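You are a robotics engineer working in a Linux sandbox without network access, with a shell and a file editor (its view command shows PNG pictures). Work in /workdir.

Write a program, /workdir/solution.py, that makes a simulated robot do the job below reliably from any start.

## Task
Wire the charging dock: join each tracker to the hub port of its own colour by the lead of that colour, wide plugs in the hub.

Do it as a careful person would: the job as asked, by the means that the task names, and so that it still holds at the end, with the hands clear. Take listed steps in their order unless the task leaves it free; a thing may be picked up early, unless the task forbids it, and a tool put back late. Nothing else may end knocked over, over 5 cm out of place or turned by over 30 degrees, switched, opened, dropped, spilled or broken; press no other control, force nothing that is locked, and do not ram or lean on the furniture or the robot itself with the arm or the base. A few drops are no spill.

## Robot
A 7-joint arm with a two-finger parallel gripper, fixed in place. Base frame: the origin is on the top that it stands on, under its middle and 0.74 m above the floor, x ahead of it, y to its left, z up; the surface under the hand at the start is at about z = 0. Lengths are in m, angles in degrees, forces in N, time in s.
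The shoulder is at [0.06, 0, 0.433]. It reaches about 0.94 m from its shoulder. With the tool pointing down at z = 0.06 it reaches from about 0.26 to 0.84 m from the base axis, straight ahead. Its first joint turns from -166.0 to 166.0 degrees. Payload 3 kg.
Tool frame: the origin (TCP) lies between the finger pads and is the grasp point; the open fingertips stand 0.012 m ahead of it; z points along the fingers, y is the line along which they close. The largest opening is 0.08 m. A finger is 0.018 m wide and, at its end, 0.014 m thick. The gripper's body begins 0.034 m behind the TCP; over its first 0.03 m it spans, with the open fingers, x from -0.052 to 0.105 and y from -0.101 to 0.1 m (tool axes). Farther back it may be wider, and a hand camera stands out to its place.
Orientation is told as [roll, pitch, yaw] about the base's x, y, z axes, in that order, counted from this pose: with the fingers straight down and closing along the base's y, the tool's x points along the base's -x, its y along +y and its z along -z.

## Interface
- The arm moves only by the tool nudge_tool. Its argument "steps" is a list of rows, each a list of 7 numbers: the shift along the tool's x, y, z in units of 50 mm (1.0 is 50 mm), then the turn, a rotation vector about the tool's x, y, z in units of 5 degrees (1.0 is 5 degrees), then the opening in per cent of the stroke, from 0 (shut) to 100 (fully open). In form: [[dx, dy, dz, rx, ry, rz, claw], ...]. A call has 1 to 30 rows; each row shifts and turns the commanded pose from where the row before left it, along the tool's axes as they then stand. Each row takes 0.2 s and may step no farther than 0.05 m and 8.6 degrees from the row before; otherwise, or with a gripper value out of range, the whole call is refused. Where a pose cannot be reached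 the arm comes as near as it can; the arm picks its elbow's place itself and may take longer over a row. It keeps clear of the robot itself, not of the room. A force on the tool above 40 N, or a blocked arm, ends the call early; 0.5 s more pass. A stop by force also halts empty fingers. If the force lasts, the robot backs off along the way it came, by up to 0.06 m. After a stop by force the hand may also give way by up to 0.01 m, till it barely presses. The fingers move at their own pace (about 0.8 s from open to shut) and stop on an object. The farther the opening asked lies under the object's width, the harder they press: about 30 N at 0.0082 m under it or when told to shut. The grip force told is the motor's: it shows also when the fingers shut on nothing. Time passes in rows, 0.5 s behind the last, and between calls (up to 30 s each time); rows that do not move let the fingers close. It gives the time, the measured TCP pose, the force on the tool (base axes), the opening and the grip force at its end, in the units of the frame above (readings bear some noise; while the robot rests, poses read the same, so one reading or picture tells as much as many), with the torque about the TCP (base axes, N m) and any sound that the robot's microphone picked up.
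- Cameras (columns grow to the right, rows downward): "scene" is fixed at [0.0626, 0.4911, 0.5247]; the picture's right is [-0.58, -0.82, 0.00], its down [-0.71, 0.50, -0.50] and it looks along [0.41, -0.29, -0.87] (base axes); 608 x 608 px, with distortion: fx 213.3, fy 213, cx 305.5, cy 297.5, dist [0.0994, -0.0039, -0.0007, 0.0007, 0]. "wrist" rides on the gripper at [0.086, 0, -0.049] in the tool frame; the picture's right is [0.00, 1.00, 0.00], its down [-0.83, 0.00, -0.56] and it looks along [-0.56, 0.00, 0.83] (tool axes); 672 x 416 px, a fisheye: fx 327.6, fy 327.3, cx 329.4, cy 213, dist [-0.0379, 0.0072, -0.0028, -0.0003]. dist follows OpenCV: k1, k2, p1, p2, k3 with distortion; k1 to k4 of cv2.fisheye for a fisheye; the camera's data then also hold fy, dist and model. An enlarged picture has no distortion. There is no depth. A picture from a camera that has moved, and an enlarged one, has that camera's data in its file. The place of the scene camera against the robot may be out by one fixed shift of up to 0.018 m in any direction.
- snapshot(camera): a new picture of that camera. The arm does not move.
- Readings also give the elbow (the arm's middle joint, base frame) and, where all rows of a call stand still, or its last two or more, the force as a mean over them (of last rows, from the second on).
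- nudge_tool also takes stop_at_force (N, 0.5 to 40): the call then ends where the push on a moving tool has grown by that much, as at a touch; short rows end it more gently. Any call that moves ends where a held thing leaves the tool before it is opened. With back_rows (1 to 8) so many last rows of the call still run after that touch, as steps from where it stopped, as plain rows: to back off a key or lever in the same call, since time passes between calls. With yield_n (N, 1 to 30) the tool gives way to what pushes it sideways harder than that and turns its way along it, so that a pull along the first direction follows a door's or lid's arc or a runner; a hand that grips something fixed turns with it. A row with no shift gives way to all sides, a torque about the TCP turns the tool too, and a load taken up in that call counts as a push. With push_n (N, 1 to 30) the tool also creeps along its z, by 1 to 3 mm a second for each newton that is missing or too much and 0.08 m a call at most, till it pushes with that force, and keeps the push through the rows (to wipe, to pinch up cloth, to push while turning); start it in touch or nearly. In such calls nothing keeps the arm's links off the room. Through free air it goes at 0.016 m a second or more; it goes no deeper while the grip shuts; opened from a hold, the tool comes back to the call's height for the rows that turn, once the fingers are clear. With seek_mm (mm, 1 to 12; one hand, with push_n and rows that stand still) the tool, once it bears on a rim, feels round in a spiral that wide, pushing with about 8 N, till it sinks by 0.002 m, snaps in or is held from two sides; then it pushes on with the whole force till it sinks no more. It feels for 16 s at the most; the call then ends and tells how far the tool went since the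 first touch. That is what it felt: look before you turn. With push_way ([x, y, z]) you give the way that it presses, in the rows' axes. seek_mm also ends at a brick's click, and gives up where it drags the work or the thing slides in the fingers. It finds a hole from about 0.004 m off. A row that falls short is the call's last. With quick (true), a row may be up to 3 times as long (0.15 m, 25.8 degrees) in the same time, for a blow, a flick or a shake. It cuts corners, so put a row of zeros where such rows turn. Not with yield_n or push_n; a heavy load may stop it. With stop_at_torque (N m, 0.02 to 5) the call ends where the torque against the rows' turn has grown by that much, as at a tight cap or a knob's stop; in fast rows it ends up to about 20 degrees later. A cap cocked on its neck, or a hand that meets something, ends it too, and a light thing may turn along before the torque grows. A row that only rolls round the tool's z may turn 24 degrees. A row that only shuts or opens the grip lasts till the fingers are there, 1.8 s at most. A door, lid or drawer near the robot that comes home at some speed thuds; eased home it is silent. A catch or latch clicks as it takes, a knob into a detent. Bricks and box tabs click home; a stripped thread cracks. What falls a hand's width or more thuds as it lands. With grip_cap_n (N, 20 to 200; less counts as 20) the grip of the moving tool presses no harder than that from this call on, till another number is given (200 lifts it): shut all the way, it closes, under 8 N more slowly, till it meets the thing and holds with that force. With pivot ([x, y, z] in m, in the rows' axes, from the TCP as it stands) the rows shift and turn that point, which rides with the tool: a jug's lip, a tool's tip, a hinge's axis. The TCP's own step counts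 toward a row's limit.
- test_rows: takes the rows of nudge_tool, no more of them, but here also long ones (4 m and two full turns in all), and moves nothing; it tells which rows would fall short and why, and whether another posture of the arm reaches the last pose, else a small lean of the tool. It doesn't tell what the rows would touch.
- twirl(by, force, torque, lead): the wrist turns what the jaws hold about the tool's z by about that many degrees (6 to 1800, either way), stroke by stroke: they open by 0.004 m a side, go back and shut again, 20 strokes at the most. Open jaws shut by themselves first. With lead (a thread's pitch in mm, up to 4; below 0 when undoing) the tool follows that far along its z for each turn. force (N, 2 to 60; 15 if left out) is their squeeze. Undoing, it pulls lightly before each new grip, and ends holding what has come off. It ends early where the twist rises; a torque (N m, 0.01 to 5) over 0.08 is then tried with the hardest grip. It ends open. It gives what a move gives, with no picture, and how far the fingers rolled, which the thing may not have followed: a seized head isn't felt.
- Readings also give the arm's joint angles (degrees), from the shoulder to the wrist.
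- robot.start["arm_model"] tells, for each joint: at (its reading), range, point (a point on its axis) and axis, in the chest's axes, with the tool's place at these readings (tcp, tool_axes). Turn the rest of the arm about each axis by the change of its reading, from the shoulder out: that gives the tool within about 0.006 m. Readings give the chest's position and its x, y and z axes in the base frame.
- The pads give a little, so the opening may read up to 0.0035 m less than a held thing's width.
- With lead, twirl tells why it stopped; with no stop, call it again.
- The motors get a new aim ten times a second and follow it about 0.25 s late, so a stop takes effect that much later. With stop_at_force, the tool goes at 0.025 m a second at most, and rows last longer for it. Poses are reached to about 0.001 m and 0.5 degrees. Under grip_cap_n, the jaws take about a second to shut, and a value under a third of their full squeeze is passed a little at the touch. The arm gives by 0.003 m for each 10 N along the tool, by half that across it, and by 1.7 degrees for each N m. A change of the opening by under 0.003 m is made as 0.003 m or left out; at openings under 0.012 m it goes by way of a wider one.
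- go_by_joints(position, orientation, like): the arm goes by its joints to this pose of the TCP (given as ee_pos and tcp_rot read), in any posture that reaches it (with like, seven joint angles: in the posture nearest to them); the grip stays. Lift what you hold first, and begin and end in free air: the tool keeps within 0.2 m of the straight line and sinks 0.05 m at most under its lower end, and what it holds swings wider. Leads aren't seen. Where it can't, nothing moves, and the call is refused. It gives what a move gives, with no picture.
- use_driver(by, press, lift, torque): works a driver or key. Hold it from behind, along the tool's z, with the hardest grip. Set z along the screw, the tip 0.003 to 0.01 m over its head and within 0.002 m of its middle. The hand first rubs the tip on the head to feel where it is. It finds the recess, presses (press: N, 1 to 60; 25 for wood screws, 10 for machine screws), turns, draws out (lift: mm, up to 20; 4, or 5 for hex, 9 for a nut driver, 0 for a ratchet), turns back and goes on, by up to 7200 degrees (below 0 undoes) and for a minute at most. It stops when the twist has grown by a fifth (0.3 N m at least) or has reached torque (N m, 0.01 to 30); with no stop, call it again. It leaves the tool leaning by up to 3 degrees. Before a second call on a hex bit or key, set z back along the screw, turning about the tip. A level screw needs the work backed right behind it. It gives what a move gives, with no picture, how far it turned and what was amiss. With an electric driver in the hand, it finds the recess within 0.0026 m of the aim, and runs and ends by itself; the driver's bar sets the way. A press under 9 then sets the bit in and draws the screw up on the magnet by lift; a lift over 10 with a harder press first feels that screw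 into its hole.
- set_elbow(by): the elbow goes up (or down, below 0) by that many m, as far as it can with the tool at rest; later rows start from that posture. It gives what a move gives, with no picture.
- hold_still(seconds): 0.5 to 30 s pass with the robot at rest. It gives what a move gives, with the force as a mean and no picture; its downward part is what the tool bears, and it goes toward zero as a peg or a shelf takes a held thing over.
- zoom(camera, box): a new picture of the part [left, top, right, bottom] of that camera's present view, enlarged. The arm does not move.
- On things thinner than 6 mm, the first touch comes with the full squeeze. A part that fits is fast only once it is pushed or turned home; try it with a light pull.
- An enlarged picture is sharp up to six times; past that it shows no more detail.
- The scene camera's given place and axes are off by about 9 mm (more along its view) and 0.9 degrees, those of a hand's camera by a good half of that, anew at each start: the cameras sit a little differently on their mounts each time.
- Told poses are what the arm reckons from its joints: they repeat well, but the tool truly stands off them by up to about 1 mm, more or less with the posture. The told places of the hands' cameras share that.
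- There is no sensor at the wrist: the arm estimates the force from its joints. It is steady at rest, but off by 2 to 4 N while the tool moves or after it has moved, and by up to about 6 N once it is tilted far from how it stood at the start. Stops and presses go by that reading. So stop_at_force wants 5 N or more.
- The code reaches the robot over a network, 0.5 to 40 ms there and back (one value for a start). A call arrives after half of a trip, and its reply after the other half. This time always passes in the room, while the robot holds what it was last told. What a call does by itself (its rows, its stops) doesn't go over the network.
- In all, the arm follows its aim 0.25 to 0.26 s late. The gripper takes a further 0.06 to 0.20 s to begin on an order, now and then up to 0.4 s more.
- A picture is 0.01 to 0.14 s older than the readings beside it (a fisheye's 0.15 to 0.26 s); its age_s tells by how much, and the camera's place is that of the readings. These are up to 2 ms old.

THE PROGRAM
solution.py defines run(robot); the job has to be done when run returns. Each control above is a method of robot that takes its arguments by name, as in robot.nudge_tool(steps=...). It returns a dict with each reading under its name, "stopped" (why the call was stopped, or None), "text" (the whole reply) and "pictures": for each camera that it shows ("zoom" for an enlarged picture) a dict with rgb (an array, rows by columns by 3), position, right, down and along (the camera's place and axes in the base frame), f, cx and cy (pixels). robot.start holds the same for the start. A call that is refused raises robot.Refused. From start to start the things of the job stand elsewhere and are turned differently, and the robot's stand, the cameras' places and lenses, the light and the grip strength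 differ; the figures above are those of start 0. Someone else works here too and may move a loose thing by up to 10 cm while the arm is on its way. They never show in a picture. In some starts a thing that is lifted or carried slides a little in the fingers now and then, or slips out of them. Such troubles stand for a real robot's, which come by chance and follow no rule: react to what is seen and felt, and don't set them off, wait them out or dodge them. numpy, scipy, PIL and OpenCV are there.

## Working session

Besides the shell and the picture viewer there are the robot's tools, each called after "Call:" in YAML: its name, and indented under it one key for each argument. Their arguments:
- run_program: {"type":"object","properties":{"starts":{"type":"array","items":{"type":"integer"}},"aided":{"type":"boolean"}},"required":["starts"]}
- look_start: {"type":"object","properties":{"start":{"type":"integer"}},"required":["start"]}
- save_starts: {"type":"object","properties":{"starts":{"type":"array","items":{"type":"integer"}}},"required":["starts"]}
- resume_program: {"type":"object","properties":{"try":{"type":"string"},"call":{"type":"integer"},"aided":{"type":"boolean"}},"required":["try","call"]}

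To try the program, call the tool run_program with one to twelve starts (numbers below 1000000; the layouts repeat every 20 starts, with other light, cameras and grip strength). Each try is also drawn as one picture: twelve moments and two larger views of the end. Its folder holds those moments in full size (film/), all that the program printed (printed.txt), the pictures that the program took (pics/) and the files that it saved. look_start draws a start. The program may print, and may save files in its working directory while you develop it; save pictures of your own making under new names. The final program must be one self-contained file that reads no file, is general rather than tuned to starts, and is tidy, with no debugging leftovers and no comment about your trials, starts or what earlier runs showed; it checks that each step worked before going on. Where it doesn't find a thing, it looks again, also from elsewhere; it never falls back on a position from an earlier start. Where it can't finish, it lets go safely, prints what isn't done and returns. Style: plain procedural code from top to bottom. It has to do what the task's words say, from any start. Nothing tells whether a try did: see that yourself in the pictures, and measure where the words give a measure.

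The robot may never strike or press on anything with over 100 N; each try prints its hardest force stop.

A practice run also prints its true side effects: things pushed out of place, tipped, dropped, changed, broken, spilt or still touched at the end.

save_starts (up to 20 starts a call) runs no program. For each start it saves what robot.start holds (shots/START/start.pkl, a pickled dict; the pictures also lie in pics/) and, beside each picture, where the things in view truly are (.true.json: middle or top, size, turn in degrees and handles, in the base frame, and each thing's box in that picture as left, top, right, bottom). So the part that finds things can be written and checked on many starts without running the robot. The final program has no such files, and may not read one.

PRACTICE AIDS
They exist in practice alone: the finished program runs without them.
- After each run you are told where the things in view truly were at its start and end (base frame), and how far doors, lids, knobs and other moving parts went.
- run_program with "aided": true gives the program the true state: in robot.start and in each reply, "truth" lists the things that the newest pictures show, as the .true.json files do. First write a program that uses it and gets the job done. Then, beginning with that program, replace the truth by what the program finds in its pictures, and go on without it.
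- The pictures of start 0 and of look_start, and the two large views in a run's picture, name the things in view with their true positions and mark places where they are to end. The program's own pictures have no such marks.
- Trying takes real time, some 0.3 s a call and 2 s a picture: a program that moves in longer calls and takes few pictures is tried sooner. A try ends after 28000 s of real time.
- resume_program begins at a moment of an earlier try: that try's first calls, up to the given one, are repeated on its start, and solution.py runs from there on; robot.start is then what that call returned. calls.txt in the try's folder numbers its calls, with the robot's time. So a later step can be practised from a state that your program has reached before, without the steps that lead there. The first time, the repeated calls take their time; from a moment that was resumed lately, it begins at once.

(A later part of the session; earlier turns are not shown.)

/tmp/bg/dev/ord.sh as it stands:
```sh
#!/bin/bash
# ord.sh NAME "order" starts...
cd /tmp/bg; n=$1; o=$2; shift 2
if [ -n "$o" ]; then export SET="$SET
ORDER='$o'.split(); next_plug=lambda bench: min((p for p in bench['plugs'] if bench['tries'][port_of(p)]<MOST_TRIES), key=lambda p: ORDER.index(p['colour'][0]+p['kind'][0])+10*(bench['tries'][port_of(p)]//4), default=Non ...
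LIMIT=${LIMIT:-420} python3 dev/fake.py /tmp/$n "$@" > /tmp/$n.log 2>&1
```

```bash
cd /workdir; cat src/f_grip.py
```

```text
# ---------------------------------------------------------------- choosing a grip

def hand_points(tip, axes, opening):
    """With the fingertips' middle at tip: the lowest corners of the hand, its camera and its fingers, with a little to spare."""
    body = [(x * side, y, z) for x, z in ((0.007, -0.033), (0.021, -0.033), (0.0255, -0.047), (0.03, -0.06))
            for side in (-1, 1) for y in np.linspace(-0.104, 0.104, 27)]
    camera = [(x, y, z) for x, z in ((0.07, -0.056), (0.099, -0.038), (0.108, -0.055)) for y in (-0.024, 0, 0.024)]
    fingers = [(x, side * (opening / 2 + y), z) for x in (-0.01, 0, 0.01) for side in (-1, 1)
               for y, z in ((0, FINGERTIP), (0.007, FINGERTIP), (0.0155, FINGERTIP), (0.021, -0.012))]
    return np.array(body + camera + fingers) @ axes.T + tcp_of(tip, axes)


def hand_clear(arm, bench, tip, axes, opening):
    """Whether the fingertips can come straight down to this place past the dock, the seated plugs and the robot's plate."""
    points = hand_points(tip, axes, opening)
    x, y, z = points.T
    hit = (np.abs(x) < 0.305) & (((y < 0.001) & (z < HUB_TOP + 0.001)) | ((y < 0.007) & (z < 0.008)))
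    for port in bench["seated"]:
        half = np.where(y < SEATED_Y - SHOULDER, BODY[port[1]][0] / 2, 0.004)
        hit |= (np.abs(x - bench["ports"][port]) < half + 0.0005) & (y < 0.038) & (z < PORT_Z + 0.006)
    return not (hit | (points @ arm["frame"].T + arm["origin"] < PLATE_CORNER).all(1)).any()


def beyond_the_dock(tip, axes):
    """How far the hand reaches out low past the ends of the dock, where other things stand."""
    x, _, z = hand_points(tip, axes, 0.02).T
    return max(0.0, np.abs(x[z < 0.12]).max(initial=0) - 0.38)


def clutter_round(view, evidence, bench, plug, far_end, cord):
    """What lies and hangs round a plug and its cord: places on the bench with their weights, and places in the air.

    Far_end holds the places of its own lead's other end, where that is plugged in."""
    colour, frame = plug["colour"], plug_frames(plug["pose"])
    places = np.stack(np.meshgrid(plug["pose"][0] + np.arange(-80, 81) * 0.002, np.arange(135) * 0.002), -1)
    half = BODY[plug["kind"]][0] / 2 + 0.002
    weights, in_air = np.zeros(places.shape[:2]), np.zeros(places.shape[:2], bool)
    for name in COLOURS:
        layer = cord_layer(view, evidence, name, cord if name == colour else ())
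        if name in (colour, "white"):
            hide(view, layer, box_corners((SHOULDER - 0.002 if name == colour else 0.011, 0.025), (-half, half), (-0.004, 0.004)) @ frame + plug["pose"][:3])
        if name == colour:
            hide(view, layer, box_corners((-0.026, SHOULDER), (-0.0055, 0.0055), (-0.002, 0.002)) @ frame + plug["pose"][:3])
        low, high = (in_picture(view, pixels) & (sample(layer, pixels) > 0.55) for pixels in (project(view, level(places)) for level in (lying, hanging)))
        tied = len(seats(bench, name))
        if tied:
            in_air |= high & (places[..., 1] < 0.11)
            low &= (places[..., 1] > 0.075) | (tied == 1 and name != colour)
        weights = np.maximum(weights, low * (TIED if tied else LOOSE))
    for other in bench["plugs"]:
        if port_of(other) != port_of(plug):
            along, across = np.moveaxis((places - other["pose"][:2]) @ plug_frames(other["pose"])[:2, :2].T, -1, 0)
            weights[(np.abs(along - 0.003) < 0.019) & (np.abs(across) < BODY[other["kind"]][0] / 2)] = THICK
    known = [np.c_[np.full(40, bench["ports"][port]), np.linspace(0.005, 0.05, 40)] for port in bench["seated"]]
    return places[weights > 0], weights[weights > 0], np.vstack([places[in_air]] + known + 4 * [far_end[:, :2]])


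def grip_options(plug, cord, directions, seen):
    """Ways to take a plug: by its body or collar for the port, or anywhere on it or its cord to move it on the bench.

    With a run-in the fingers land that much nearer the tip and sweep back, pushing leads off the plug, which may slide along.
    A plug that stands on its edge is taken for the port by rolling it flat to one side."""
    middle, yaw = plug["pose"][:3], plug["pose"][3]
    width = BODY["on edge" if plug["on edge"] else plug["kind"]][0]
    holds = [("body", min(toe, 0.005 if run_in else 1) - 0.009 * np.cos(np.radians(tilt)), tilt, turn, run_in, price)
             for tilt, toe, price in ((14, 0.008, 0), (7, 0.008, 0.1), (14, 0.003, 0.3), (25, 0.009, 0.05), (35, 0.009, 0.3))
             for turn in range(-30, 31, 10) for run_in in (0, 0.014, 0.024, 0.034)]
    holds += [("collar", COLLAR_HOLD - abs(turn) / 8000, 7, turn, run_in, 0.5 + abs(turn) / 40)
              for turn in (-8, 0, 8) for run_in in (-0.002, 0.012, 0.024, 0.036, 0.048)]
    if plug["on edge"]:
        holds = []
    holds += [("any", place, tilt, turn + reverse, 0, 3 + reverse / 180 + abs(place) * 15 + tilt / 100)
              for place in (-0.024, -0.012, 0, 0.01, 0.02) for tilt in (7, 30) for turn in range(-45, 46, 15) for reverse in (0, 180)]
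    options = []
    for hold, place, tilt, turn, run_in, price in holds if plug["score"] else ():
        askew = np.radians(abs((turn + 90) % 180 - 90))
        foremost = place + run_in + 0.009 + width / 2 * np.sin(askew)
        opening = (width if foremost > SHOULDER - 0.002 else 0.006) / np.cos(askew) + 0.022 * np.tan(askew) + 0.0065
        options.append({"hold": hold, "place": place, "tilt": tilt, "yaw": yaw + np.radians(turn), "opening": opening,
                        "tip": middle + heading(yaw) * place, "run-in": heading(yaw) * run_in, "cord": 0.0,
                        "price": price + 4 * askew ** 2 + (0.2 + 8 * run_in if run_in > 0 else 0)})
    for index, tilt, turn in itertools.product(range(4, len(cord) - 2), (7, 20), (0, -0.4, 0.4)):
        if seen[index - 1:index + 2].all() and cord[index][1] < 0.232:
            options.append({"hold": "cord", "tilt": tilt, "yaw": directions[index] + np.pi + turn, "opening": 0.0125 + 0.015 * abs(turn),
                            "tip": cord[index], "run-in": np.zeros(3), "cord": index * CORD_STEP + plug.get("hidden cord", 0),
                            "stretch": cord[index - 2:index + 3], "price": 3.3 + 0.06 * index + abs(turn) + tilt / 100})
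    for side, (tilt, place) in itertools.product((-1, 1), ((2, -0.001), (9, 0), (16, 0.001))) if plug["on edge"] else ():
        gap, aside = BODY[plug["kind"]][0] + 0.0015, side * np.cross(UP, heading(yaw))
        options.append({"hold": "rolling", "place": place, "tilt": tilt, "roll": 16 * side, "yaw": yaw, "opening": gap,
                        "tip": middle + place * heading(yaw) - (gap / 2 + 0.001) * aside, "run-in": np.zeros(3), "cord": 0.0,
                        "draw": 1.1 * gap * aside, "price": 0.4 + tilt / 20})
    return options


def finger_zones(places, grips, margin):
    """For each grip and place, where the fingers land: whether it is between them, under one, or swept by the run-in."""
    yaws, openings = (np.array([[grip[key]] for grip in grips]) for key in ("yaw", "opening"))
    tips, run_ins = (np.array([grip[key] for grip in grips]) for key in ("tip", "run-in"))
    dx, dy = np.moveaxis(places - (tips + run_ins)[:, None, :2], -1, 0)
    ahead = dx * np.cos(yaws) + dy * np.sin(yaws)
    out = np.abs(dy * np.cos(yaws) - dx * np.sin(yaws)) - openings / 2
    level_with = (ahead > -0.012) & (ahead < 0.009 + margin)
    swept = (out < 0.0155) & (ahead <= -0.012) & (ahead > -0.012 - np.linalg.norm(run_ins, axis=1, keepdims=True))
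    return level_with & (out < margin), level_with & (out >= margin) & (out < 0.0155), swept


def by_price(grips, low, weights, in_air):
    """The grips in the order of their price, to which is added what their fingers would catch, tread on or sweep."""
    between, under, swept = finger_zones(low, grips, 0.001)
    prices = (between + under * np.where(weights == THICK, 1, 0.06 / weights) + 0.05 * swept) @ weights
    between, under, swept = finger_zones(in_air, grips, 0.003)
    prices += TIED * between.sum(1) + (under + swept / 3) @ np.interp(in_air[:, 1], (0.07, 0.11), (0.18, 0.06))
    return sorted((dict(grip, price=grip["price"] + price) for grip, price in zip(grips, prices)), key=lambda grip: grip["price"])


def carry_axes(grip):
    """The tool's axes with the held plug level and pointing into the ports. The pads set a body square, but not a collar."""
    return tool_axes(WAY, grip["tilt"], grip["roll"] if grip["hold"] == "collar" else 0)


def seated_tip(bench, plug, grip):
    """Where the fingertips are with the plug home in its port."""
    return np.array([bench["ports"][port_of(plug)], SEATED_Y - grip["place"], PORT_Z - plug["pose"][2] + grip["tip"][2]])


def fitted_in(arm, bench, plug, option):
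    """The option as a grip, with the least roll that lifts the hand's near end over the dock. None where there is no room."""
    if option["hold"] == "rolling":
        grip = dict(option, axes=tool_axes(heading(option["yaw"]), option["tilt"], option["roll"]))
        room = all(hand_clear(arm, bench, tip, grip["axes"], grip["opening"]) and not beyond_the_dock(tip, grip["axes"]) and tip[1] < 0.225
                   for tip in (grip["tip"], grip["tip"] + grip["draw"]))
        return grip if room else None
    side = -np.sign(np.cos(option["yaw"]))
    thin = option["hold"] in ("cord", "collar") or option["opening"] < 0.014 or option["place"] < SHOULDER
    for roll in (0, 3) if thin else (0, 4, 8, 11):
        height = 0.009 * np.sin(np.radians(option["tilt"])) + (option["opening"] / 2 + 0.014) * np.sin(np.radians(roll))
        if roll and height > (0.003 if thin else 0.0075):
            break
        grip = dict(option, tip=above(option["tip"], height), roll=side * roll,
                    axes=tool_axes(heading(option["yaw"]), option["tilt"], side * roll))
        if all(hand_clear(arm, bench, grip["tip"] + share * grip["run-in"], grip["axes"], grip["opening"]) for share in (0, 1)):
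            grip["price"] += 0.03 * roll + 15 * beyond_the_dock(grip["tip"], grip["axes"]) + 60 * max(grip["tip"][1] - 0.235, 0)
            if grip["hold"] in ("any", "cord"):
                return grip
            held = BODY[plug["kind"]][0] if grip["hold"] == "body" else 0.005
            seat = seated_tip(bench, plug, grip)
            grip["price"] += 0.3 * (not hand_clear(arm, bench, seat, tool_axes(WAY, grip["tilt"] - 5), held))
            return grip if hand_clear(arm, bench, seat, carry_axes(grip), held) else None
    return None


def slack(bench, colour, place, used):
    """How much cord is to spare between a seated plug of that colour, if any, and a place that much cord from the other plug."""
    return min((CORD_LENGTH - 0.07 - used - np.hypot(place[0] - x, place[1] - 0.067) for x in seats(bench, colour)), default=1.0)


def crowding(bench, colour, places):
    """How much the other leads and plugs would be in the way of a plug of that colour at each of these places."""
    crowd = cv2.blur(np.max([layer * (0.4 if name == colour else 1) for name, layer in bench["map"].items()], 0), (46, 56))
    others = [name for name in COLOURS if name != colour]
    strung = [name for name in others if len(seats(bench, name)) == 2 or name in (bench["waiting"] or ())]
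    return [30 * sample(crowd, (np.array([[x, y + 0.005]]) - MAP_CORNER) / MAP_CELL)[0]
            + sum(covering(bench, name, (x, y)) for name in strung) + sum(4 * in_bight(bench, name, (x, y)) for name in others)
            + sum(3 * np.exp(-(np.linalg.norm(other["pose"][:2] - (x, y)) / 0.035) ** 2) for other in bench["plugs"])
            for x, y in places]


def drags(bench, plug, grip):
    """Shifts of a gripped cord that drag its plug over the bench, first those that leave it clearest of the other leads."""
    middle, start = lying(plug["pose"][:3]), lying(grip["tip"])
    shifts = [length * spin(turn * UP) @ unit(start - middle) for length in (0.03, 0.05, 0.07) for turn in np.arange(-3, 4) * 0.4]
    ends = [start + shift for shift in shifts if 0.05 < (start + shift)[1] < 0.235]
    places = [(end - np.linalg.norm(start - middle) * unit(end - middle))[:2] for end in ends]
    return [ends[index] - start for index in np.argsort(crowding(bench, plug["colour"], places))]


def way_out(arm, bench, plug, grip, clutter):
    """The shifts that draw a gripped plug out from under the dock's face and whatever lies or hangs over it ahead of the fingers.

    The fingers rise before the long part, so as to pass over the cords behind them."""
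    middle, way = plug["pose"][:3], heading(plug["pose"][3])
    along, across = ((clutter - middle[:2]) @ plug_frames(plug["pose"])[:2, :2].T).T
    over = along[(np.abs(across) < 0.011) & (along > (grip["tip"] - middle) @ way) & (along < 0.025)]
    under = max(0.005 - middle[1] - TIP[plug["kind"]] * way[1], 0.0)
    first = [0.001 * UP - under * WAY] if under else []
    if grip["hold"] == "cord":
        lift, back = (0.02 if grip["cord"] > STIFF_CORD else 0.04) * UP, 0.06 * unit(lying(grip["tip"]) - middle)
    elif len(over) > 2:
        lift, back = 0.012 * UP - under * WAY, -way * min(0.03 - over.min(), 0.06)
    else:
        return first
    least = min(slack(bench, plug["colour"], grip["tip"], grip["cord"]), 0)
    for shift in drags(bench, plug, grip) if grip["cord"] > STIFF_CORD else (back, 0.7 * back - 0.015 * WAY, 0.5 * back, -0.025 * WAY):
        if slack(bench, plug["colour"], grip["tip"] + shift, grip["cord"]) > least \
                and all(hand_clear(arm, bench, grip["tip"] + lift + share * shift, grip["axes"], 0.016) for share in (0.5, 1)):
            return first + [lift, lift + shift]
    return first


def follow_arch(arm, bench, plug, grip, view):
    """A cord may arch over other leads. A second picture, from aside, tells how high it passes, and the grip is moved there."""
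    aside = unit(np.cross(UP, grip["stretch"][-1] - grip["stretch"][0]))
    x, y, _ = grip["tip"] + 0.045 * aside * np.sign((grip["tip"] - view["centre"]) @ aside)
    other, evidence = look_down(arm, bench, x, np.clip(y, 0.06, 0.19), 0.21, 330)
    soft = cv2.GaussianBlur(evidence["cords"][plug["colour"]], (0, 0), 0.0008 * other["focal"] / other["centre"][2])
    stretches = np.array([on_level(view, project(view, grip["stretch"]), z) for z in np.arange(0.002, 0.05, 0.002)])
    scores = sample(soft, project(other, stretches)).mean(1)
    best = np.argmax(scores - 4 * stretches[:, 0, 2])
    print("arch", round(scores[best], 2), ((stretches[best, 2] - grip["tip"]) * 1000).round())  #dbg
    if scores[best] > 0.4:
        grip["tip"] = above(stretches[best, 2], max(grip["tip"][2], stretches[best, 2, 2] - 0.011))


def likeness(grip, old):
    """What it adds to the price of a grip that the old one did no good."""
    if grip["hold"] != old["hold"]:
        return 0
    telling = "roll" if grip["hold"] == "rolling" else "tilt"
    return 1 + (grip[telling] == old[telling])


def plan_grip(arm, bench, plug, view, evidence):
    """The cheapest grip that the hand has room for and the arm can reach. Holds that missed cost more, and chance brings in others."""
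    port, far_end = port_of(plug), np.zeros((0, 3))
    if mate_of(port) in bench["seated"]:
        places, _, seen = follow_cord(view, evidence, plug["colour"], home_pose(bench, mate_of(port)), hanging, 0.09)
        far_end = places[seen]
    cord = follow_cord(view, evidence, plug["colour"], plug["pose"], lying, 0.17, far_end)
    low, weights, in_air = clutter_round(view, evidence, bench, plug, far_end, cord[0])
    yaw = plug["pose"][3]  #dbg
    grips = [grip for grip in (fitted_in(arm, bench, plug, option) for option in grip_options(plug, *cord)) if grip]
    for grip, chance in zip(grips, np.random.default_rng(bench["tries"][port]).random(len(grips))):
        grip["price"] += 0.3 * max(bench["tries"][port] - 2, 0) * chance
        grip["price"] += sum(likeness(grip, old) for old in bench["missed"][port] if old)
    refused = []
    for grip in by_price(grips, low, weights, in_air) if grips else ():
        if grip["price"] > 12 + bench["tries"][port] or any(angle_between(grip["axes"], axes) < 4 for axes in refused):
            continue
        pos = tcp_of(grip["tip"], grip["axes"])
        poses = [(above(pos), grip["axes"]), (pos, grip["axes"]), (above(pos), grip["axes"])]
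        if grip["hold"] not in ("any", "cord"):
            home = tcp_of(seated_tip(bench, plug, grip), carry_axes(grip))
            poses += [(above(home - 0.04 * WAY), carry_axes(grip)), (home, carry_axes(grip))]
        if in_reach(arm, *poses):
            grip["way out"] = way_out(arm, bench, plug, grip, np.vstack([low, in_air]))
            print("grip", grip["hold"], "at %d tilt %d turn %d roll %d open %d" % (-grip["cord"] * 1000 or grip["place"] * 1000, grip["tilt"], (np.degrees(grip["yaw"] - yaw) + 180) % 360 - 180, grip["roll"], grip["opening"] * 1000), "run-in %d" % (grip["run-in"] @ heading(yaw) * 1000), "out", (grip["way out"][-1][:2] * 1000).round() if grip["way out"] else "[0. 0.]", "price %.2f" % grip["price"], "refused", len(refused))  #dbg
            return grip
        refused.append(grip["axes"])
    return None
```

```bash
cd /workdir; cat src/g_run.py
```

```text
# ---------------------------------------------------------------- handling plugs

def let_go(arm, least=0.012):
    """Open just enough, draw back from the plug's shoulder, and lift the fingers straight up."""
    move(arm, leg(opening=max(arm["width"] + 0.004, least)))
    back = arm["aim"] - 0.002 * unit(arm["aim_axes"][:, 0] * (1, 1, 0))
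    fly(arm, leg(back), leg(back + 0.014 * UP, step=0.007), leg(above(back), step=0.025))


def come_down(arm, tip, axes, opening=None):
    """Lower the fingertips to a place, feeling the way over the last part. Gives the height by which they fell short."""
    place = tcp_of(tip, axes)
    hover = above(place, CARRY_Z if beyond_the_dock(tip, axes) else max(0.057, place[2] + 0.025))
    if not fly(arm, *rise(arm), leg(above(place), axes, opening, step=0.035), leg(hover, step=0.02)):
        return np.inf
    move(arm, leg(place, step=0.005), stop_at_force=7)
    miss = arm["pos"] - place
    return miss[2] if np.linalg.norm(miss[:2]) < 0.003 else np.inf


def holds_as_meant(arm, bench, plug, hold):
    """Whether the fingers' width is that of the part that they were to close on, with nothing caught beside it."""
    widths = [BODY[kind][0] for kind in missing(bench, plug["colour"])]
    spans = {"body": [(width - 0.0018, width + 0.0004) for width in widths], "collar": [(0.0035, 0.0062)],
             "any": [(0.0004, width + 0.0004) for width in widths], "cord": [(0.0004, 0.003)]}
    return any(least < arm["width"] < most for least, most in spans.get(hold, ()))


def roll_flat(arm, grip):
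    """Roll a plug off its edge and into the gap between the fingers, where its cord can't twist it back.

    The higher finger's edge stands on the plug and draws it aside and down, till the lower finger is on the bench."""
    level, heel = tool_axes(heading(grip["yaw"]), grip["tilt"]), 0.009 * np.sin(np.radians(grip["tilt"]))
    top = arm["aim"] + FINGERTIP * arm["aim_axes"][:, 2] - 0.002 * UP
    low = above(top + grip["draw"], heel + (grip["opening"] / 2 + FINGER_THICKNESS) * np.sin(np.radians(abs(grip["roll"]))) - 0.0023)
    move(arm, *[leg(tcp_of(tip, grip["axes"]), grip["axes"], step=0.002) for tip in (top, top + grip["draw"] / 2, low)],
         leg(tcp_of(above(low, heel - 0.0008), level), level, rows=4), stop_at_force=22)


def pat_flat(arm):
    """Press the plug between the open fingers onto the bench. A bend in its cord may hold it up askew, so that it jams in a grip."""
    low = arm["aim"]
    move(arm, leg(low + 0.02 * UP, step=0.007), leg(opening=0.005))
    move(arm, leg(low + 0.003 * UP, step=0.003), stop_at_force=14)
    print("pat", round((arm["pos"] - low)[2] * 1000, 1))  #dbg


def take(arm, bench, plug, grip):
    """Close the fingers on a plug and draw it clear. False, with the hand up again, where they hold nothing or too much."""
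    left = come_down(arm, grip["tip"] + grip["run-in"], grip["axes"], grip["opening"])
    sweeps = np.linalg.norm(grip["run-in"]) > 0.005
    if left < (0.016 if grip["hold"] == "rolling" else (0.002 if sweeps else 0.0045) * (1 if bench["tries"][port_of(plug)] < 4 else 3)):
        if grip["hold"] == "rolling":
            roll_flat(arm, grip)
        elif grip["run-in"].any():
            move(arm, leg(tcp_of(grip["tip"], grip["axes"]) + UP * max(left, 0), grip["axes"], step=0.005), stop_at_force=10)
        move(arm, leg(opening=0))
        grip["tip"] = arm["pos"] + FINGERTIP * arm["axes"][:, 2]
        if grip["hold"] in ("body", "any") and abs(arm["width"] - 0.0084) < 0.0006:
            plug["on edge"], grip["hold"] = True, "any"
            bench["on edge"].add(port_of(plug))
        if grip["hold"] == "rolling" and holds_as_meant(arm, bench, plug, "body"):
            grip["hold"] = "body"
        if holds_as_meant(arm, bench, plug, grip["hold"]):
            if move(arm, *[leg(arm["aim"] + shift, step=0.005) for shift in grip["way out"]], stop_at_force=10):
                return True
        print("take failed", round(left * 1000, 1), arm["width"])  #dbg
        jammed = grip["hold"] == "body" and 0 < arm["width"] - BODY[plug["kind"]][0] < 0.004
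        move(arm, leg(opening=max(grip["opening"], arm["width"] + 0.004)))
        if jammed:
            pat_flat(arm)
    else: print("take failed", round(left * 1000, 1))  #dbg
    fly(arm, leg(arm["aim"] + 0.014 * UP, step=0.007), leg(above(arm["aim"]), step=0.02))
    return False


def free_spots(arm, bench, plug, grip):
    """Poses (x, y, yaw) for laying a plug down, the best first: clear of other leads, and where its own cord lets it lie.

    The plug stays on its side of its mate, as each crossing of the two twists the cord."""
    colour, side = plug["colour"], bench["curl"] * (1 if plug["kind"] == "wide" else -1)
    ends = seats(bench, colour) + [other["pose"][0] for other in bench["plugs"] if other["colour"] == colour]
    end = ends[0] if ends else plug["pose"][0] - 0.06 * side
    if side * (plug["pose"][0] - end) < -0.03:
        side = -side
    if bench["waiting"] == mate_of(port_of(plug)):
        end = bench["ports"][bench["waiting"]]
    used = max(grip["cord"], 0.03)
    tries = bench["tries"][port_of(plug)]
    chance = np.random.default_rng(tries)
    places = [(x, y) for x in np.arange(-0.26, 0.255, 0.015) for y in (0.06, 0.08, 0.10, 0.12, 0.145, 0.17) if -0.13 < side * (x - end) < 0.22]
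    spots = []
    for (x, y), price in zip(places, crowding(bench, colour, places)):
        gap = side * (x - end)
        price += 0.6 * (tries > 1) * chance.random() + 6 * np.linalg.norm(plug["pose"][:2] - (x, y)) + 3 * abs(x - bench["ports"][port_of(plug)]) \
            + 3 * np.exp(-(gap / 0.04) ** 2) + np.interp(gap, (-0.13, 0.05), (5, 0)) + 3 * (plug["on edge"] and y < 0.1)
        splay = np.arctan2(x - end - 0.06 * side, 0.13)
        for turn in np.arange(-3, 4) * 0.3:
            behind = np.array([x, y, 0]) + (COLLAR_END - used) * heading(WAY_YAW + turn)
            spare = slack(bench, colour, behind, used)
            bend = np.arccos(heading(WAY_YAW + turn) @ unit(behind - (end, 0.067, 0)))
            strain = 25 * max(0.08 - spare + 0.03 * (bend - np.sin(bend)), 0)
            if behind[1] < 0.24 and spare > 0:
                spots.append((price + abs(turn - splay) + 0.5 * abs(turn) + strain, x, y, WAY_YAW + turn))
    return [spot[1:] for spot in sorted(spots)]


def lay_off(arm, bench, plug, opening):
    """Let go of a plug that was moved on the bench, and enter it as the one to go on with."""
    let_go(arm, opening)
    bench["plugs"].append(plug)
    bench["moved"] = port_of(plug)


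def put_down(arm, bench, plug, grip):
    """Lay the held plug on a free part of the bench. One that dangles by its cord is turned only once it is there."""
    height = max(grip["tip"][2] - plug["pose"][2] + LYING_Z, 0)
    askew = plug["pose"][3] - grip["yaw"]
    if grip["hold"] == "cord":
        reach = spin(-grip["yaw"] * UP) @ (plug["pose"][:3] - grip["tip"])
    else:
        askew = np.pi * round(askew / np.pi)
        reach = -grip["place"] * heading(askew)
    tip, axes = above(arm["aim"] + FINGERTIP * arm["aim_axes"][:, 2], height), arm["aim_axes"]
    refused = set()
    for x, y, yaw in free_spots(arm, bench, plug, grip):
        to = above(np.array([x, y, 0]) - spin((yaw - askew) * UP) @ reach, height)
        to_axes = tool_axes(heading(yaw - askew), grip["tilt"], grip["roll"] * (grip["hold"] != "body"))
        if yaw in refused or not hand_clear(arm, bench, to, to_axes, 0.022):
            continue
        if in_reach(arm, (above(arm["aim"]), arm["aim_axes"]), (above(to), to_axes), (tcp_of(to, to_axes), to_axes)):
            plug = dict(plug, pose=np.array([x, y, LYING_Z, yaw, 0]))
            tip, axes = to, to_axes
            break
        refused.add(yaw)
    print("put down", (plug["pose"][:2] * 1000).round(), round((np.degrees(plug["pose"][3]) + 270) % 360 - 180))  #dbg
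    if grip["hold"] == "cord":
        fly(arm, *rise(arm), leg(above(tip), step=0.02))
    come_down(arm, tip, axes)
    lay_off(arm, bench, plug, 0.012 if grip["hold"] == "cord" else 0.022)


def carry(arm, bench, to, axes):
    """Lift the held plug and bring the hand to a pose. Past seated leads it goes nose first, so that they slide off its cord."""
    start = above(arm["aim"])
    slanted = spin(UP * np.sign(to[0] - start[0])) @ axes
    by_way_of = [(start + 0.25 * (to - start), slanted), (to, slanted)]
    if len(bench["seated"]) < 2 or abs(to[0] - start[0]) < 0.08 \
            or not in_reach(arm, (start, arm["aim_axes"]), *by_way_of, (to, axes)):
        by_way_of = []
    return fly(arm, leg(start, step=0.02), *[leg(*pose, step=0.03) for pose in by_way_of], leg(to, axes, step=0.03), leg())


def see_in_hand(arm, bench, plug, expected, doubted):
    """The kind and pose of the held plug, which should be near the expected pose. None where no picture shows it.

    It is taken to lie level, unless that is doubted or the picture plainly tells otherwise."""
    view = look(arm, 200, (330, 290))
    white = plug["colour"] == "white"
    sights = [(view, lead_evidence(view, 0.085)["light" if white else plug["colour"]])]
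    plainly = 0 if doubted else 0.3 if white else 0.07
    fits = []
    for kind in missing(bench, plug["colour"]):
        if arm["width"] < 0.009 or abs(arm["width"] - BODY[kind][0]) < 0.002:
            outline = plug_outline(*BODY[kind], 0.0004 * (arm["width"] > 0.009))
            gaps = (0.002, 0.001, 0.0005, 0.0003)
            score, level = fit_plug(sights, outline, expected, level_play(0.0015, 0.005, 0.05), gaps, 0.002, white)
            free_score, free = fit_plug(sights, outline, level, np.diag([0.001, 0.004, 0.004, 0.04, 0.15]), gaps, 0.004, white)
            print("in hand", kind, round(score, 2), ((level - expected) * 1000).round(1), round(free_score, 2), ((free - expected) * 1000).round(1))  #dbg
            fits.append((free_score, kind, free) if free_score > score + plainly else (score, kind, level))
    score, kind, pose = max(fits, key=lambda fit: fit[0], default=(0, None, None))
    steepest = 0.5 if score > 0.78 or bench["tries"][port_of(plug)] > 3 else 0.3
    return (kind, pose) if score > 0.6 and abs(pose[4]) < steepest else None


def line_up(arm, bench, port, pose):
    """The tool's place and axes with the held plug home in the port, and the plug's middle from the TCP then.

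    The nose is set a little high, as it dips under the push, or as nearly so as the hand has room for. None where it has none."""
    for pitch in (0.04, 0, *np.clip(pose[4], (-0.05, -0.1), (0.07, 0.1))):
        turn = plug_frames(np.r_[0, 0, 0, WAY_YAW, pitch]).T @ plug_frames(pose)
        offset, axes = turn @ (pose[:3] - arm["pos"]), turn @ arm["axes"]
        home = np.array([bench["ports"][port], SEATED_Y, PORT_Z - pitch * SEATED_Y]) - offset
        if hand_clear(arm, bench, home + FINGERTIP * axes[:, 2], axes, arm["width"]):
            return home, axes, offset
    return None


def collar_grip(arm, bench, pose):
    """The grip on the collar of a plug that sits in its port at this pose, with the fingers as upright as there is room for."""
    way = heading(pose[3])
    tip = pose[:3] + COLLAR_HOLD * way - 0.008 * UP
    tilt = next((tilt for tilt in (5, 11, 17) if hand_clear(arm, bench, tip + 0.008 * WAY, tool_axes(WAY, tilt - 3), 0.005)), 23)
    return {"hold": "collar", "place": COLLAR_HOLD, "tilt": tilt, "roll": 0, "yaw": pose[3], "axes": tool_axes(way, tilt),
            "opening": 0.015, "tip": tip, "run-in": -0.002 * way, "cord": 0.0, "way out": []}


def press(arm, travel=0.017):
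    """Press the held plug into its port, hard, and ease off again.

    The hand is led a little down and nose up, against the way in which the arm gives."""
    onward = leg(arm["aim"] + travel * (WAY - 0.12 * UP), spin(3 * travel * NOSE_UP) @ arm["aim_axes"], step=0.003)
    still_pushing = move(arm, onward, stop_at_force=34)
    print("press", arm["snapped"], still_pushing, arm["width"], arm["reply"]["force"])  #dbg
    if still_pushing:
        move(arm, leg(arm["pos"], arm["axes"]))


def push_home(arm, bench, plug, hold, home, unsure):
    """From just before the port, press the plug in; home is where the TCP would then be. Where it doesn't snap, press on its shoulder.

    Where its line is unsure it feels for the port first. One that doesn't sink then may yet sit in a stiff port's mouth.
    Tells whether the plug went in."""
    farthest, axes = TIP[plug["kind"]] - SEATED_Y - 0.002, arm["aim_axes"]
    arm["snapped"] = False
    if unsure:
        move(arm, leg(rows=3), push_n=25, seek_mm=3.5, push_way=(axes.T @ WAY).tolist())
        arm["aim"], arm["aim_axes"] = arm["pos"], arm["axes"]
        short = arm["pos"][1] - home[1]
        print("seek", "snap" * arm["snapped"], round(short * 1000, 1), arm["reply"].get("the tool went since the first touch"))  #dbg
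        if arm["snapped"] or short < -0.005:
            return short > -0.005
        if short > farthest - 0.0005:
            move(arm, leg(home - short * WAY, axes, step=0.001))
    press(arm, arm["aim"][1] - home[1] + (0.006 if hold == "body" else 0.012))
    if arm["snapped"]:
        return True
    short = arm["pos"][1] - home[1] + 0.0005
    print("short", round(short * 1000, 1))  #dbg
    if not -0.005 < short < farthest:
        return False
    if hold == "body":
        grip = collar_grip(arm, bench, home_pose(bench, port_of(plug)) + (0, farthest, 0, 0, 0))
        move(arm, leg(opening=arm["width"] + 0.004))
        move(arm, leg(tcp_of(grip["tip"], grip["axes"]), grip["axes"], step=0.007), leg(rows=2), leg(opening=0))
    if holds_as_meant(arm, bench, plug, "collar"):
        press(arm)
    return True


def plug_in(arm, bench, plug, grip):
    """Carry the held plug to its port, push it home, let go and look. False, still holding it, where it didn't go in."""
    axes = carry_axes(grip)
    home = tcp_of(seated_tip(bench, plug, grip), axes)
    if not carry(arm, bench, above(home - 0.04 * WAY), axes):
        return False
    offset = home_pose(bench, port_of(plug))[:3] - home
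    for attempt in range(3):
        seen = holds_as_meant(arm, bench, plug, grip["hold"]) and see_in_hand(arm, bench, plug, np.r_[arm["pos"] + offset, WAY_YAW, 0], attempt == 1)
        if not seen:
            plug["on edge"] = grip["hold"] == "collar"
            return False
        plug["kind"], pose = seen
        lined_up = line_up(arm, bench, port_of(plug), pose)
        if not lined_up:
            return False
        home, axes, offset = lined_up
        before = home - WAY * (TIP[plug["kind"]] - SEATED_Y + 0.0025)
        if fly(arm, leg(before - 0.006 * WAY + 0.02 * UP, axes, step=0.02), leg(before - 0.004 * WAY, step=0.008), leg(before)) \
                and push_home(arm, bench, plug, grip["hold"], home, attempt > 0 or abs(pose[4]) > 0.03):
            let_go(arm)
            bench["limits"][port_of(plug)], bench["missed"][port_of(plug)] = 0.0, []
            confirm_seat(arm, bench, port_of(plug))
            return True
        fly(arm, leg(before - 0.004 * WAY, axes, step=0.006), leg(above(home - 0.04 * WAY), step=0.02), leg())
    return False


def deliver(arm, bench, plug, grip):
    """Bring the held plug into its port if it is held for that, else to a better place on the bench."""
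    bench["plugs"] = [other for other in bench["plugs"] if port_of(other) != port_of(plug)]
    if grip["cord"] > STIFF_CORD:
        lay_off(arm, bench, plug, 0.012)
        return
    if grip["hold"] in ("body", "collar") and not bench["waiting"]:
        if plug_in(arm, bench, plug, grip):
            return
        bench["missed"][port_of(plug)].append(grip)
    if arm["width"] > 0.0004:
        put_down(arm, bench, plug, grip)
    else:
        let_go(arm)


def handle(arm, bench, port, plug):
    """One try at a loose plug. One that doesn't show, or shows badly and was missed last time, is sought along its cord."""
    bench["tries"][port] += 1
    bench["moved"] = None
    doubtful = plug is None or (plug["score"] < 0.6 and len(bench["missed"][port]) % 2)
    seen = guess_plug(arm, bench, port) if doubtful else inspect(arm, bench, plug)
    if seen:
        plug, view, evidence = seen
        plug["on edge"] |= port in bench["on edge"] and 0 < plug["score"] < 0.86
        bench["on edge"].discard(port)
        print("=====", plug["colour"], plug["kind"], round(plug["score"], 2), (plug["pose"][:2] * 1000).round(1), round((np.degrees(plug["pose"][3]) + 270) % 360 - 180), plug["on edge"], round(plug["wideness"], 2))  #dbg
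        grip = plan_grip(arm, bench, plug, view, evidence)
        if grip and grip["hold"] == "cord":
            follow_arch(arm, bench, plug, grip, view)
        if grip and take(arm, bench, plug, grip):
            bench["missed"][port] = []
            deliver(arm, bench, plug, grip)
        else:
            bench["missed"][port].append(grip)
            bench["moved"] = port if grip and grip["hold"] == "rolling" else None


def make_room(arm, bench, plug, other):
    """Lay another plug aside, so that this one can go next."""
    bench["waiting"] = port_of(plug)
    handle(arm, bench, port_of(other), other)
    bench["waiting"], bench["moved"] = None, port_of(plug)


def reseat(arm, bench, port):
    """One try at a plug that isn't known to be home: press it in, or on every third try draw it out and plug it in anew.

    Where the fingers missed it, it may droop from its port; then it is taken lower down and laid on the bench."""
    pose = look_at_seat(arm, bench, port)
    bench["reseated"][port] += 1
    if port not in bench["proud"]:
        return
    print("=====", *port, "proud")  #dbg
    bench["seated"].remove(port)
    droop = 0.008 * (len(bench["missed"][port]) % 3)
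    plug = {"colour": port[0], "kind": port[1], "pose": pose - (0, 0, droop, 0, 0), "score": 1.0, "on edge": False, "wideness": 0.0}
    grip = collar_grip(arm, bench, plug["pose"])
    arm["snapped"] = False
    if take(arm, bench, plug, grip):
        bench["missed"][port] = []
        straight = above(np.array([bench["ports"][port], arm["aim"][1]]), arm["aim"][2])
        move(arm, leg(straight, tool_axes(WAY, grip["tilt"]), step=0.003))
        if droop or bench["reseated"][port] % 3 == 0:
            bench["proud"].remove(port)
            fly(arm, leg(arm["aim"] - 0.02 * WAY, step=0.005))
            deliver(arm, bench, plug, dict(grip, hold="any") if droop else grip)
            return
        press(arm)
        let_go(arm)
    else:
        bench["missed"][port].append(grip)
    confirm_seat(arm, bench, port)


def find_ports(arm):
    """The ports' places, measured anew where the first pictures of the dock don't agree."""
    for afresh in (False, True, True):
        hub = search_hub(arm, afresh)
        ports = hub and measure_dock(arm, hub)
        if ports:
            return ports
    return None


def first_look(arm, ports):
    """What is known of the bench after one look over it. Curl tells on which side of the narrow plugs the wide ones lie."""
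    bench = {"ports": ports, "seated": set(), "proud": set(), "limits": {}, "plugs": [], "tries": dict.fromkeys(ports, 0),
             "reseated": dict.fromkeys(ports, 0), "missed": {port: [] for port in ports}, "on edge": set(),
             "moved": None, "waiting": None, "map": {colour: np.zeros(MAP_SHAPE, np.float32) for colour in COLOURS}}
    survey(arm, bench)
    places = {port_of(plug): plug["pose"][0] for plug in bench["plugs"]}
    gaps = [x - places.get(mate_of(port), x) for port, x in places.items() if port[1] == "wide"]
    overlaps = {(upper, plug["colour"]) for plug in bench["plugs"] for upper in HUES
                if upper != plug["colour"] and overlap(bench, plug, upper) > 0}
    return dict(bench, curl=1 if sum(gaps) >= 0 else -1, overlaps=overlaps)


def run(robot):
    arm = {"robot": robot, "mount": np.zeros(7), "opening": 0.08, "origin": np.zeros(3), "frame": np.eye(3),
           "popped": False, "snapped": False}
    note(arm, robot.start)
    ports = find_ports(arm)
    if ports is None:
        print("Not done: the dock's ports were not found, so no lead is plugged in.")
        return
    print(ports)  #dbg
    arm["opening"] = 0.022
    bench = first_look(arm, ports)
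    surveys, checked = 0, False
    for _ in range(MOST_STEPS):
        proud = [port for port in sorted(bench["proud"]) if bench["reseated"][port] < MOST_RESEATS]
        lost = [port for port in lost_ports(bench) if bench["tries"][port] < MOST_TRIES]
        plug = next_plug(bench)
        if arm["popped"] or not (plug or proud or checked):
            check_seats(arm, bench)
            checked = True
        elif lost and surveys < (1 if plug else 2):
            survey(arm, bench, closely=surveys > 0)
            surveys += 1
        elif proud or plug or lost:
            seated = len(bench["seated"])
            if proud:
                reseat(arm, bench, proud[0])
            elif plug and in_the_way(bench, plug):
                make_room(arm, bench, plug, in_the_way(bench, plug))
            else:
                handle(arm, bench, port_of(plug) if plug else min(lost, key=bench["tries"].get), plug)
            checked = False
            if len(bench["seated"]) != seated or not bench["plugs"]:
                surveys = 0
        else:
            break
        if arm["reply"]["t"] > LIMIT: break  #dbg
    fly(arm, *rise(arm), leg(np.array([0.0, 0.15, 0.18]), tool_axes(WAY, 30)))
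    look(arm)  #dbg
    left = [f"{kind} {colour}" for colour, kind in ports if (colour, kind) not in bench["seated"] - bench["proud"]]
    print("Not done: these plugs are not in their ports: " + ", ".join(left) if left else "All five leads are plugged in.")
LIMIT = 1000  #dbg
```

```bash
cd /workdir; cat dev/tv0.py; echo ------; cat dev/mp.py; echo -----; cat dev/mk.sh; cat dev/harness.py; cat dev/ord.sh; ls dev; ls runs; ls -la /tmp/tv*.pkl
```

```text
# collect pairs of top views of a plug that was not moved in between
exec(open('dev/mp.py').read())
out=[]
for run in ARGS[1:]:
    S=setup(run); D=downs(S,9999); cache={}
    def V(n):
        if n not in cache:
            if len(cache)>12: cache.pop(next(iter(cache)))
            a,v=view_at(S,n); cache[n]=(v,None)
        return cache[n][0]
    last={}
    for n,port in S[1].items():
        if n not in D: continue
        T=truth_at(S,n).get(port)
        if T is None or T[0][2]>0.03: continue
        odd=T[0][2]>0.0062 or abs(T[2]-90)>5
        v=V(n); best=None
        for m in D:
            if m==n or abs(m-n)>45 or m<16: continue
            U=truth_at(S,m).get(port)
            if U is None or np.linalg.norm(U[0]-T[0])>0.0015 or abs(U[2]-T[2])>3 or abs(np.sin(U[1]-T[1]))>.06: continue
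            p=list(S[0][m][2]['pictures'].values())[0]; c=(np.array(p['position'])-S[3])@S[4]
            base=abs((c-v['centre'])@heading(T[1]+np.pi/2))
            if 0.03<base and np.linalg.norm((c-T[0])[:2])<0.125 and (best is None or abs(base-.06)<best[0]): best=(abs(base-.06),m,base)
        if not best: continue
        ev=bench_evidence(v); b=bench_at(S,n); ps=[p for p in find_plugs(v,ev,port[0],seats(b,port[0])) if np.linalg.norm(p['pose'][:2]-T[0][:2])<0.012]
        if not ps: continue
        p=max(ps,key=lambda p:p['score']); p['kind']=port[1]
        if not odd and p['score']>0.9: continue
        w=V(best[1]); ew=bench_evidence(w)
        if not plainly_seen(w,ew,p['pose'][:3],0.02): continue
        def crop(v,e):
            c=project(v,p['pose'][:3]).astype(int); x0,y0=max(c[0]-170,0),max(c[1]-170,0)
            return dict(v,rgb=v['rgb'][y0:y0+340,x0:x0+340].copy(),cx=v['cx']-x0,cy=v['cy']-y0),e[port[0]][y0:y0+340,x0:x0+340].copy()
        out.append(dict(run=run[5:],n=n,m=best[1],base=best[2],plug=p,T=T,sights=[crop(v,ev),crop(w,ew)]))
pickle.dump(out,open(ARGS[0],'wb')); print(len(out))
------
"""Rebuild the bench (maps and plugs) from a real run's pictures up to a call: used by small tests."""
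import sys; ARGS=sys.argv[1:]; sys.argv=sys.argv[:1]
exec(open('dev/rp.py').read().split("if __name__")[0])
def downs(S,upto):
    L=S[0]; out=[]
    for n,(f,kw,r) in enumerate(L[:upto+1]):
        if f=='zoom' and kw['camera']=='wrist' and kw['box'][2]-kw['box'][0] in (320,330,380,400) and n>12: out.append(n)
    return out
def rebuild(run,upto,first=None):
    S=setup(run)
    ns=[]
    for l in open(run+'/trace.txt'):
        m=re.match(r'\s+#(\d+) zoom',l)
        if m: ns.append(int(m[1]))
        if l.startswith('survey'): break
    bench=dict(ports=PORTS,seated=set(),proud=set(),tries=dict.fromkeys(PORTS,0),missed={k:[] for k in PORTS},map={c:np.zeros(MAP_SHAPE,np.float32) for c in COLOURS},plugs=[],moved=None,waiting=None,curl=1,overlaps=set())
    for n in [n for n in downs(S,upto) if n>=ns[-3]]:
        try: bench['seated']=bench_at(S,n)['seated']
        except Exception: pass
        bench['plugs']=[p for p in bench['plugs'] if port_of(p) not in bench['seated']]
        arm,view=view_at(S,n); ev=bench_evidence(view); px=project(view,map_points()); seen=in_picture(view,px)&(sample(ev['clear'],px)>.9)
        for c in COLOURS:
            bench['map'][c][seen]=sample(ev['cords'][c],px[seen])>.55
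            if missing(bench,c): update_plugs(bench,view,ev,c)
    return S,bench
-----
#!/bin/bash
cd /workdir; cat src/[a-z]_*.py "$@" dev/harness.py > solution.py; python3 -m py_compile solution.py && wc -l solution.py


import pickle as _pickle, time as _time
_inner = run
np.set_printoptions(suppress=True, linewidth=200, legacy='1.25')
LOG = []
class _Spy:
    def __init__(s, robot):
        s._r = robot; s.start = robot.start; s.Refused = robot.Refused; s.n = 0; s.truth = {}
        s.f = open('log.pkl', 'wb'); _pickle.dump(('start', {}, robot.start), s.f); s.keep(robot.start)
    def keep(s, r):
        for t in r.get('truth', []) or []: s.truth[t['name']] = t
    def __getattr__(s, name):
        f = getattr(s._r, name)
        def call(**kw):
            r = f(**kw); s.n += 1; s.keep(r)
            q = dict(r); q['pictures'] = {c: {k: v for k, v in p.items() if k != 'rgb'} for c, p in r.get('pictures', {}).items()}
            _pickle.dump((name, kw, q), s.f); s.f.flush()
            if 'ee_pos' in r:
                print('  #%d' % s.n, r['t'], r['ee_pos'], r['tcp_rot'], 'F', r['force'], 'w', r['gripper_width'], r['grasp_force'], [round(j) for j in r['joint angles']], r.get('heard', ''), r['stopped'] or '', file=s.out)
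            else: print('  #%d' % s.n, name, kw if name != 'test_rows' else r['text'], file=s.out)
            s.out.flush()
            return r
        return call
def run(robot):
    import builtins
    spy = _Spy(robot); spy.out = open('trace.txt', 'w'); plain = builtins.print
    def both(*a, **k):
        if 'file' in k: return plain(*a, **k)
        plain(*a, file=spy.out); spy.out.flush()
        if str(a[0]).startswith(('Not', 'All')): plain(*a)
    globals()['print'] = both
    t0 = _time.time()
    try: _inner(spy)
    finally: plain('real s', round(_time.time() - t0), 'cpu', round(_time.process_time(), 1))
#!/bin/bash
# ord.sh NAME "order" starts...
cd /workdir; n=$1; o=$2; shift 2
if [ -n "$o" ]; then export SET="$SET
ORDER='$o'.split(); next_plug=lambda bench: min((p for p in bench['plugs'] if bench['tries'][port_of(p)]<MOST_TRIES), key=lambda p: ORDER.index(p['colour'][0]+p['kind'][0])+10*(bench['tries'][port_of(p)]//4), default=None)"; fi
LIMIT=${LIMIT:-420} python3 dev/fake.py /tmp/$n "$@" > /tmp/$n.log 2>&1
a.png
b.png
ba0.py
ba1.py
cal.py
ci.py
cv.py
det.py
e1.py
e10.py
e2.py
e3.py
e4.py
e5.py
e6.py
e7.py
e8.py
e9.py
ex1.py
fake.py
ff.py
first.py
fit.py
flat.py
fv.sh
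gh.py
harness.py
hub.py
ih2.py
ih3.py
inhand.py
ins.py
ins2.py
ins3.py
lay.py
layouts.pkl
lib0.py
load.py
m_scene0.png
m_scene1.png
m_wrist0.png
m_wrist1.png
mk.sh
mont.py
mp.py
ops.py
ord.sh
ov.py
phys.py
pl0.py
pl1.py
rp.py
rs.sh
rv.sh
sec.py
show.py
src_013
src_014
src_015
src_017
src_018
src_019
src_022
src_023
src_024
stub.py
sv.py
t1.py
t10.py
t2.py
t3.py
t4.py
t5.py
t6.py
t7.py
t8.py
t9.py
top0.py
tr.py
tv0.py
x0.py
x1.py
x2.py
y0.py
y1.py
zm.py
002_start1
003_start1
004_start1
005_start3
005_start8
006_start7
007_start2
008_start1
009_start1
010_start0
010_start13
010_start18
010_start5
010_start8
010_start9
011_start0
011_start4
011_start5
012_start0
012_start4
012_start5
013_start21
013_start28
013_start32
014_start41
014_start43
014_start46
015_start44
015_start47
015_start50
016_start44
017_start44
018_start62
018_start63
018_start65
018_start68
018_start73
018_start79
019_start82
019_start83
019_start88
019_start91
019_start93
019_start98
020_start82
021_start82
022_start100
022_start102
022_start107
022_start109
022_start114
022_start115
022_start116
022_start117
022_start118
023_start120
023_start122
023_start128
023_start130
023_start131
023_start133
023_start134
023_start135
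023_start136
023_start138
024_start140
024_start142
024_start145
024_start148
024_start149
024_start154
024_start155
024_start156
024_start157
024_start158
-rw-r--r-- 1 agent agent 99149160 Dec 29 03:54 /tmp/tv1.pkl
-rw-r--r-- 1 agent agent 83803599 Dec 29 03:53 /tmp/tv2.pkl
```

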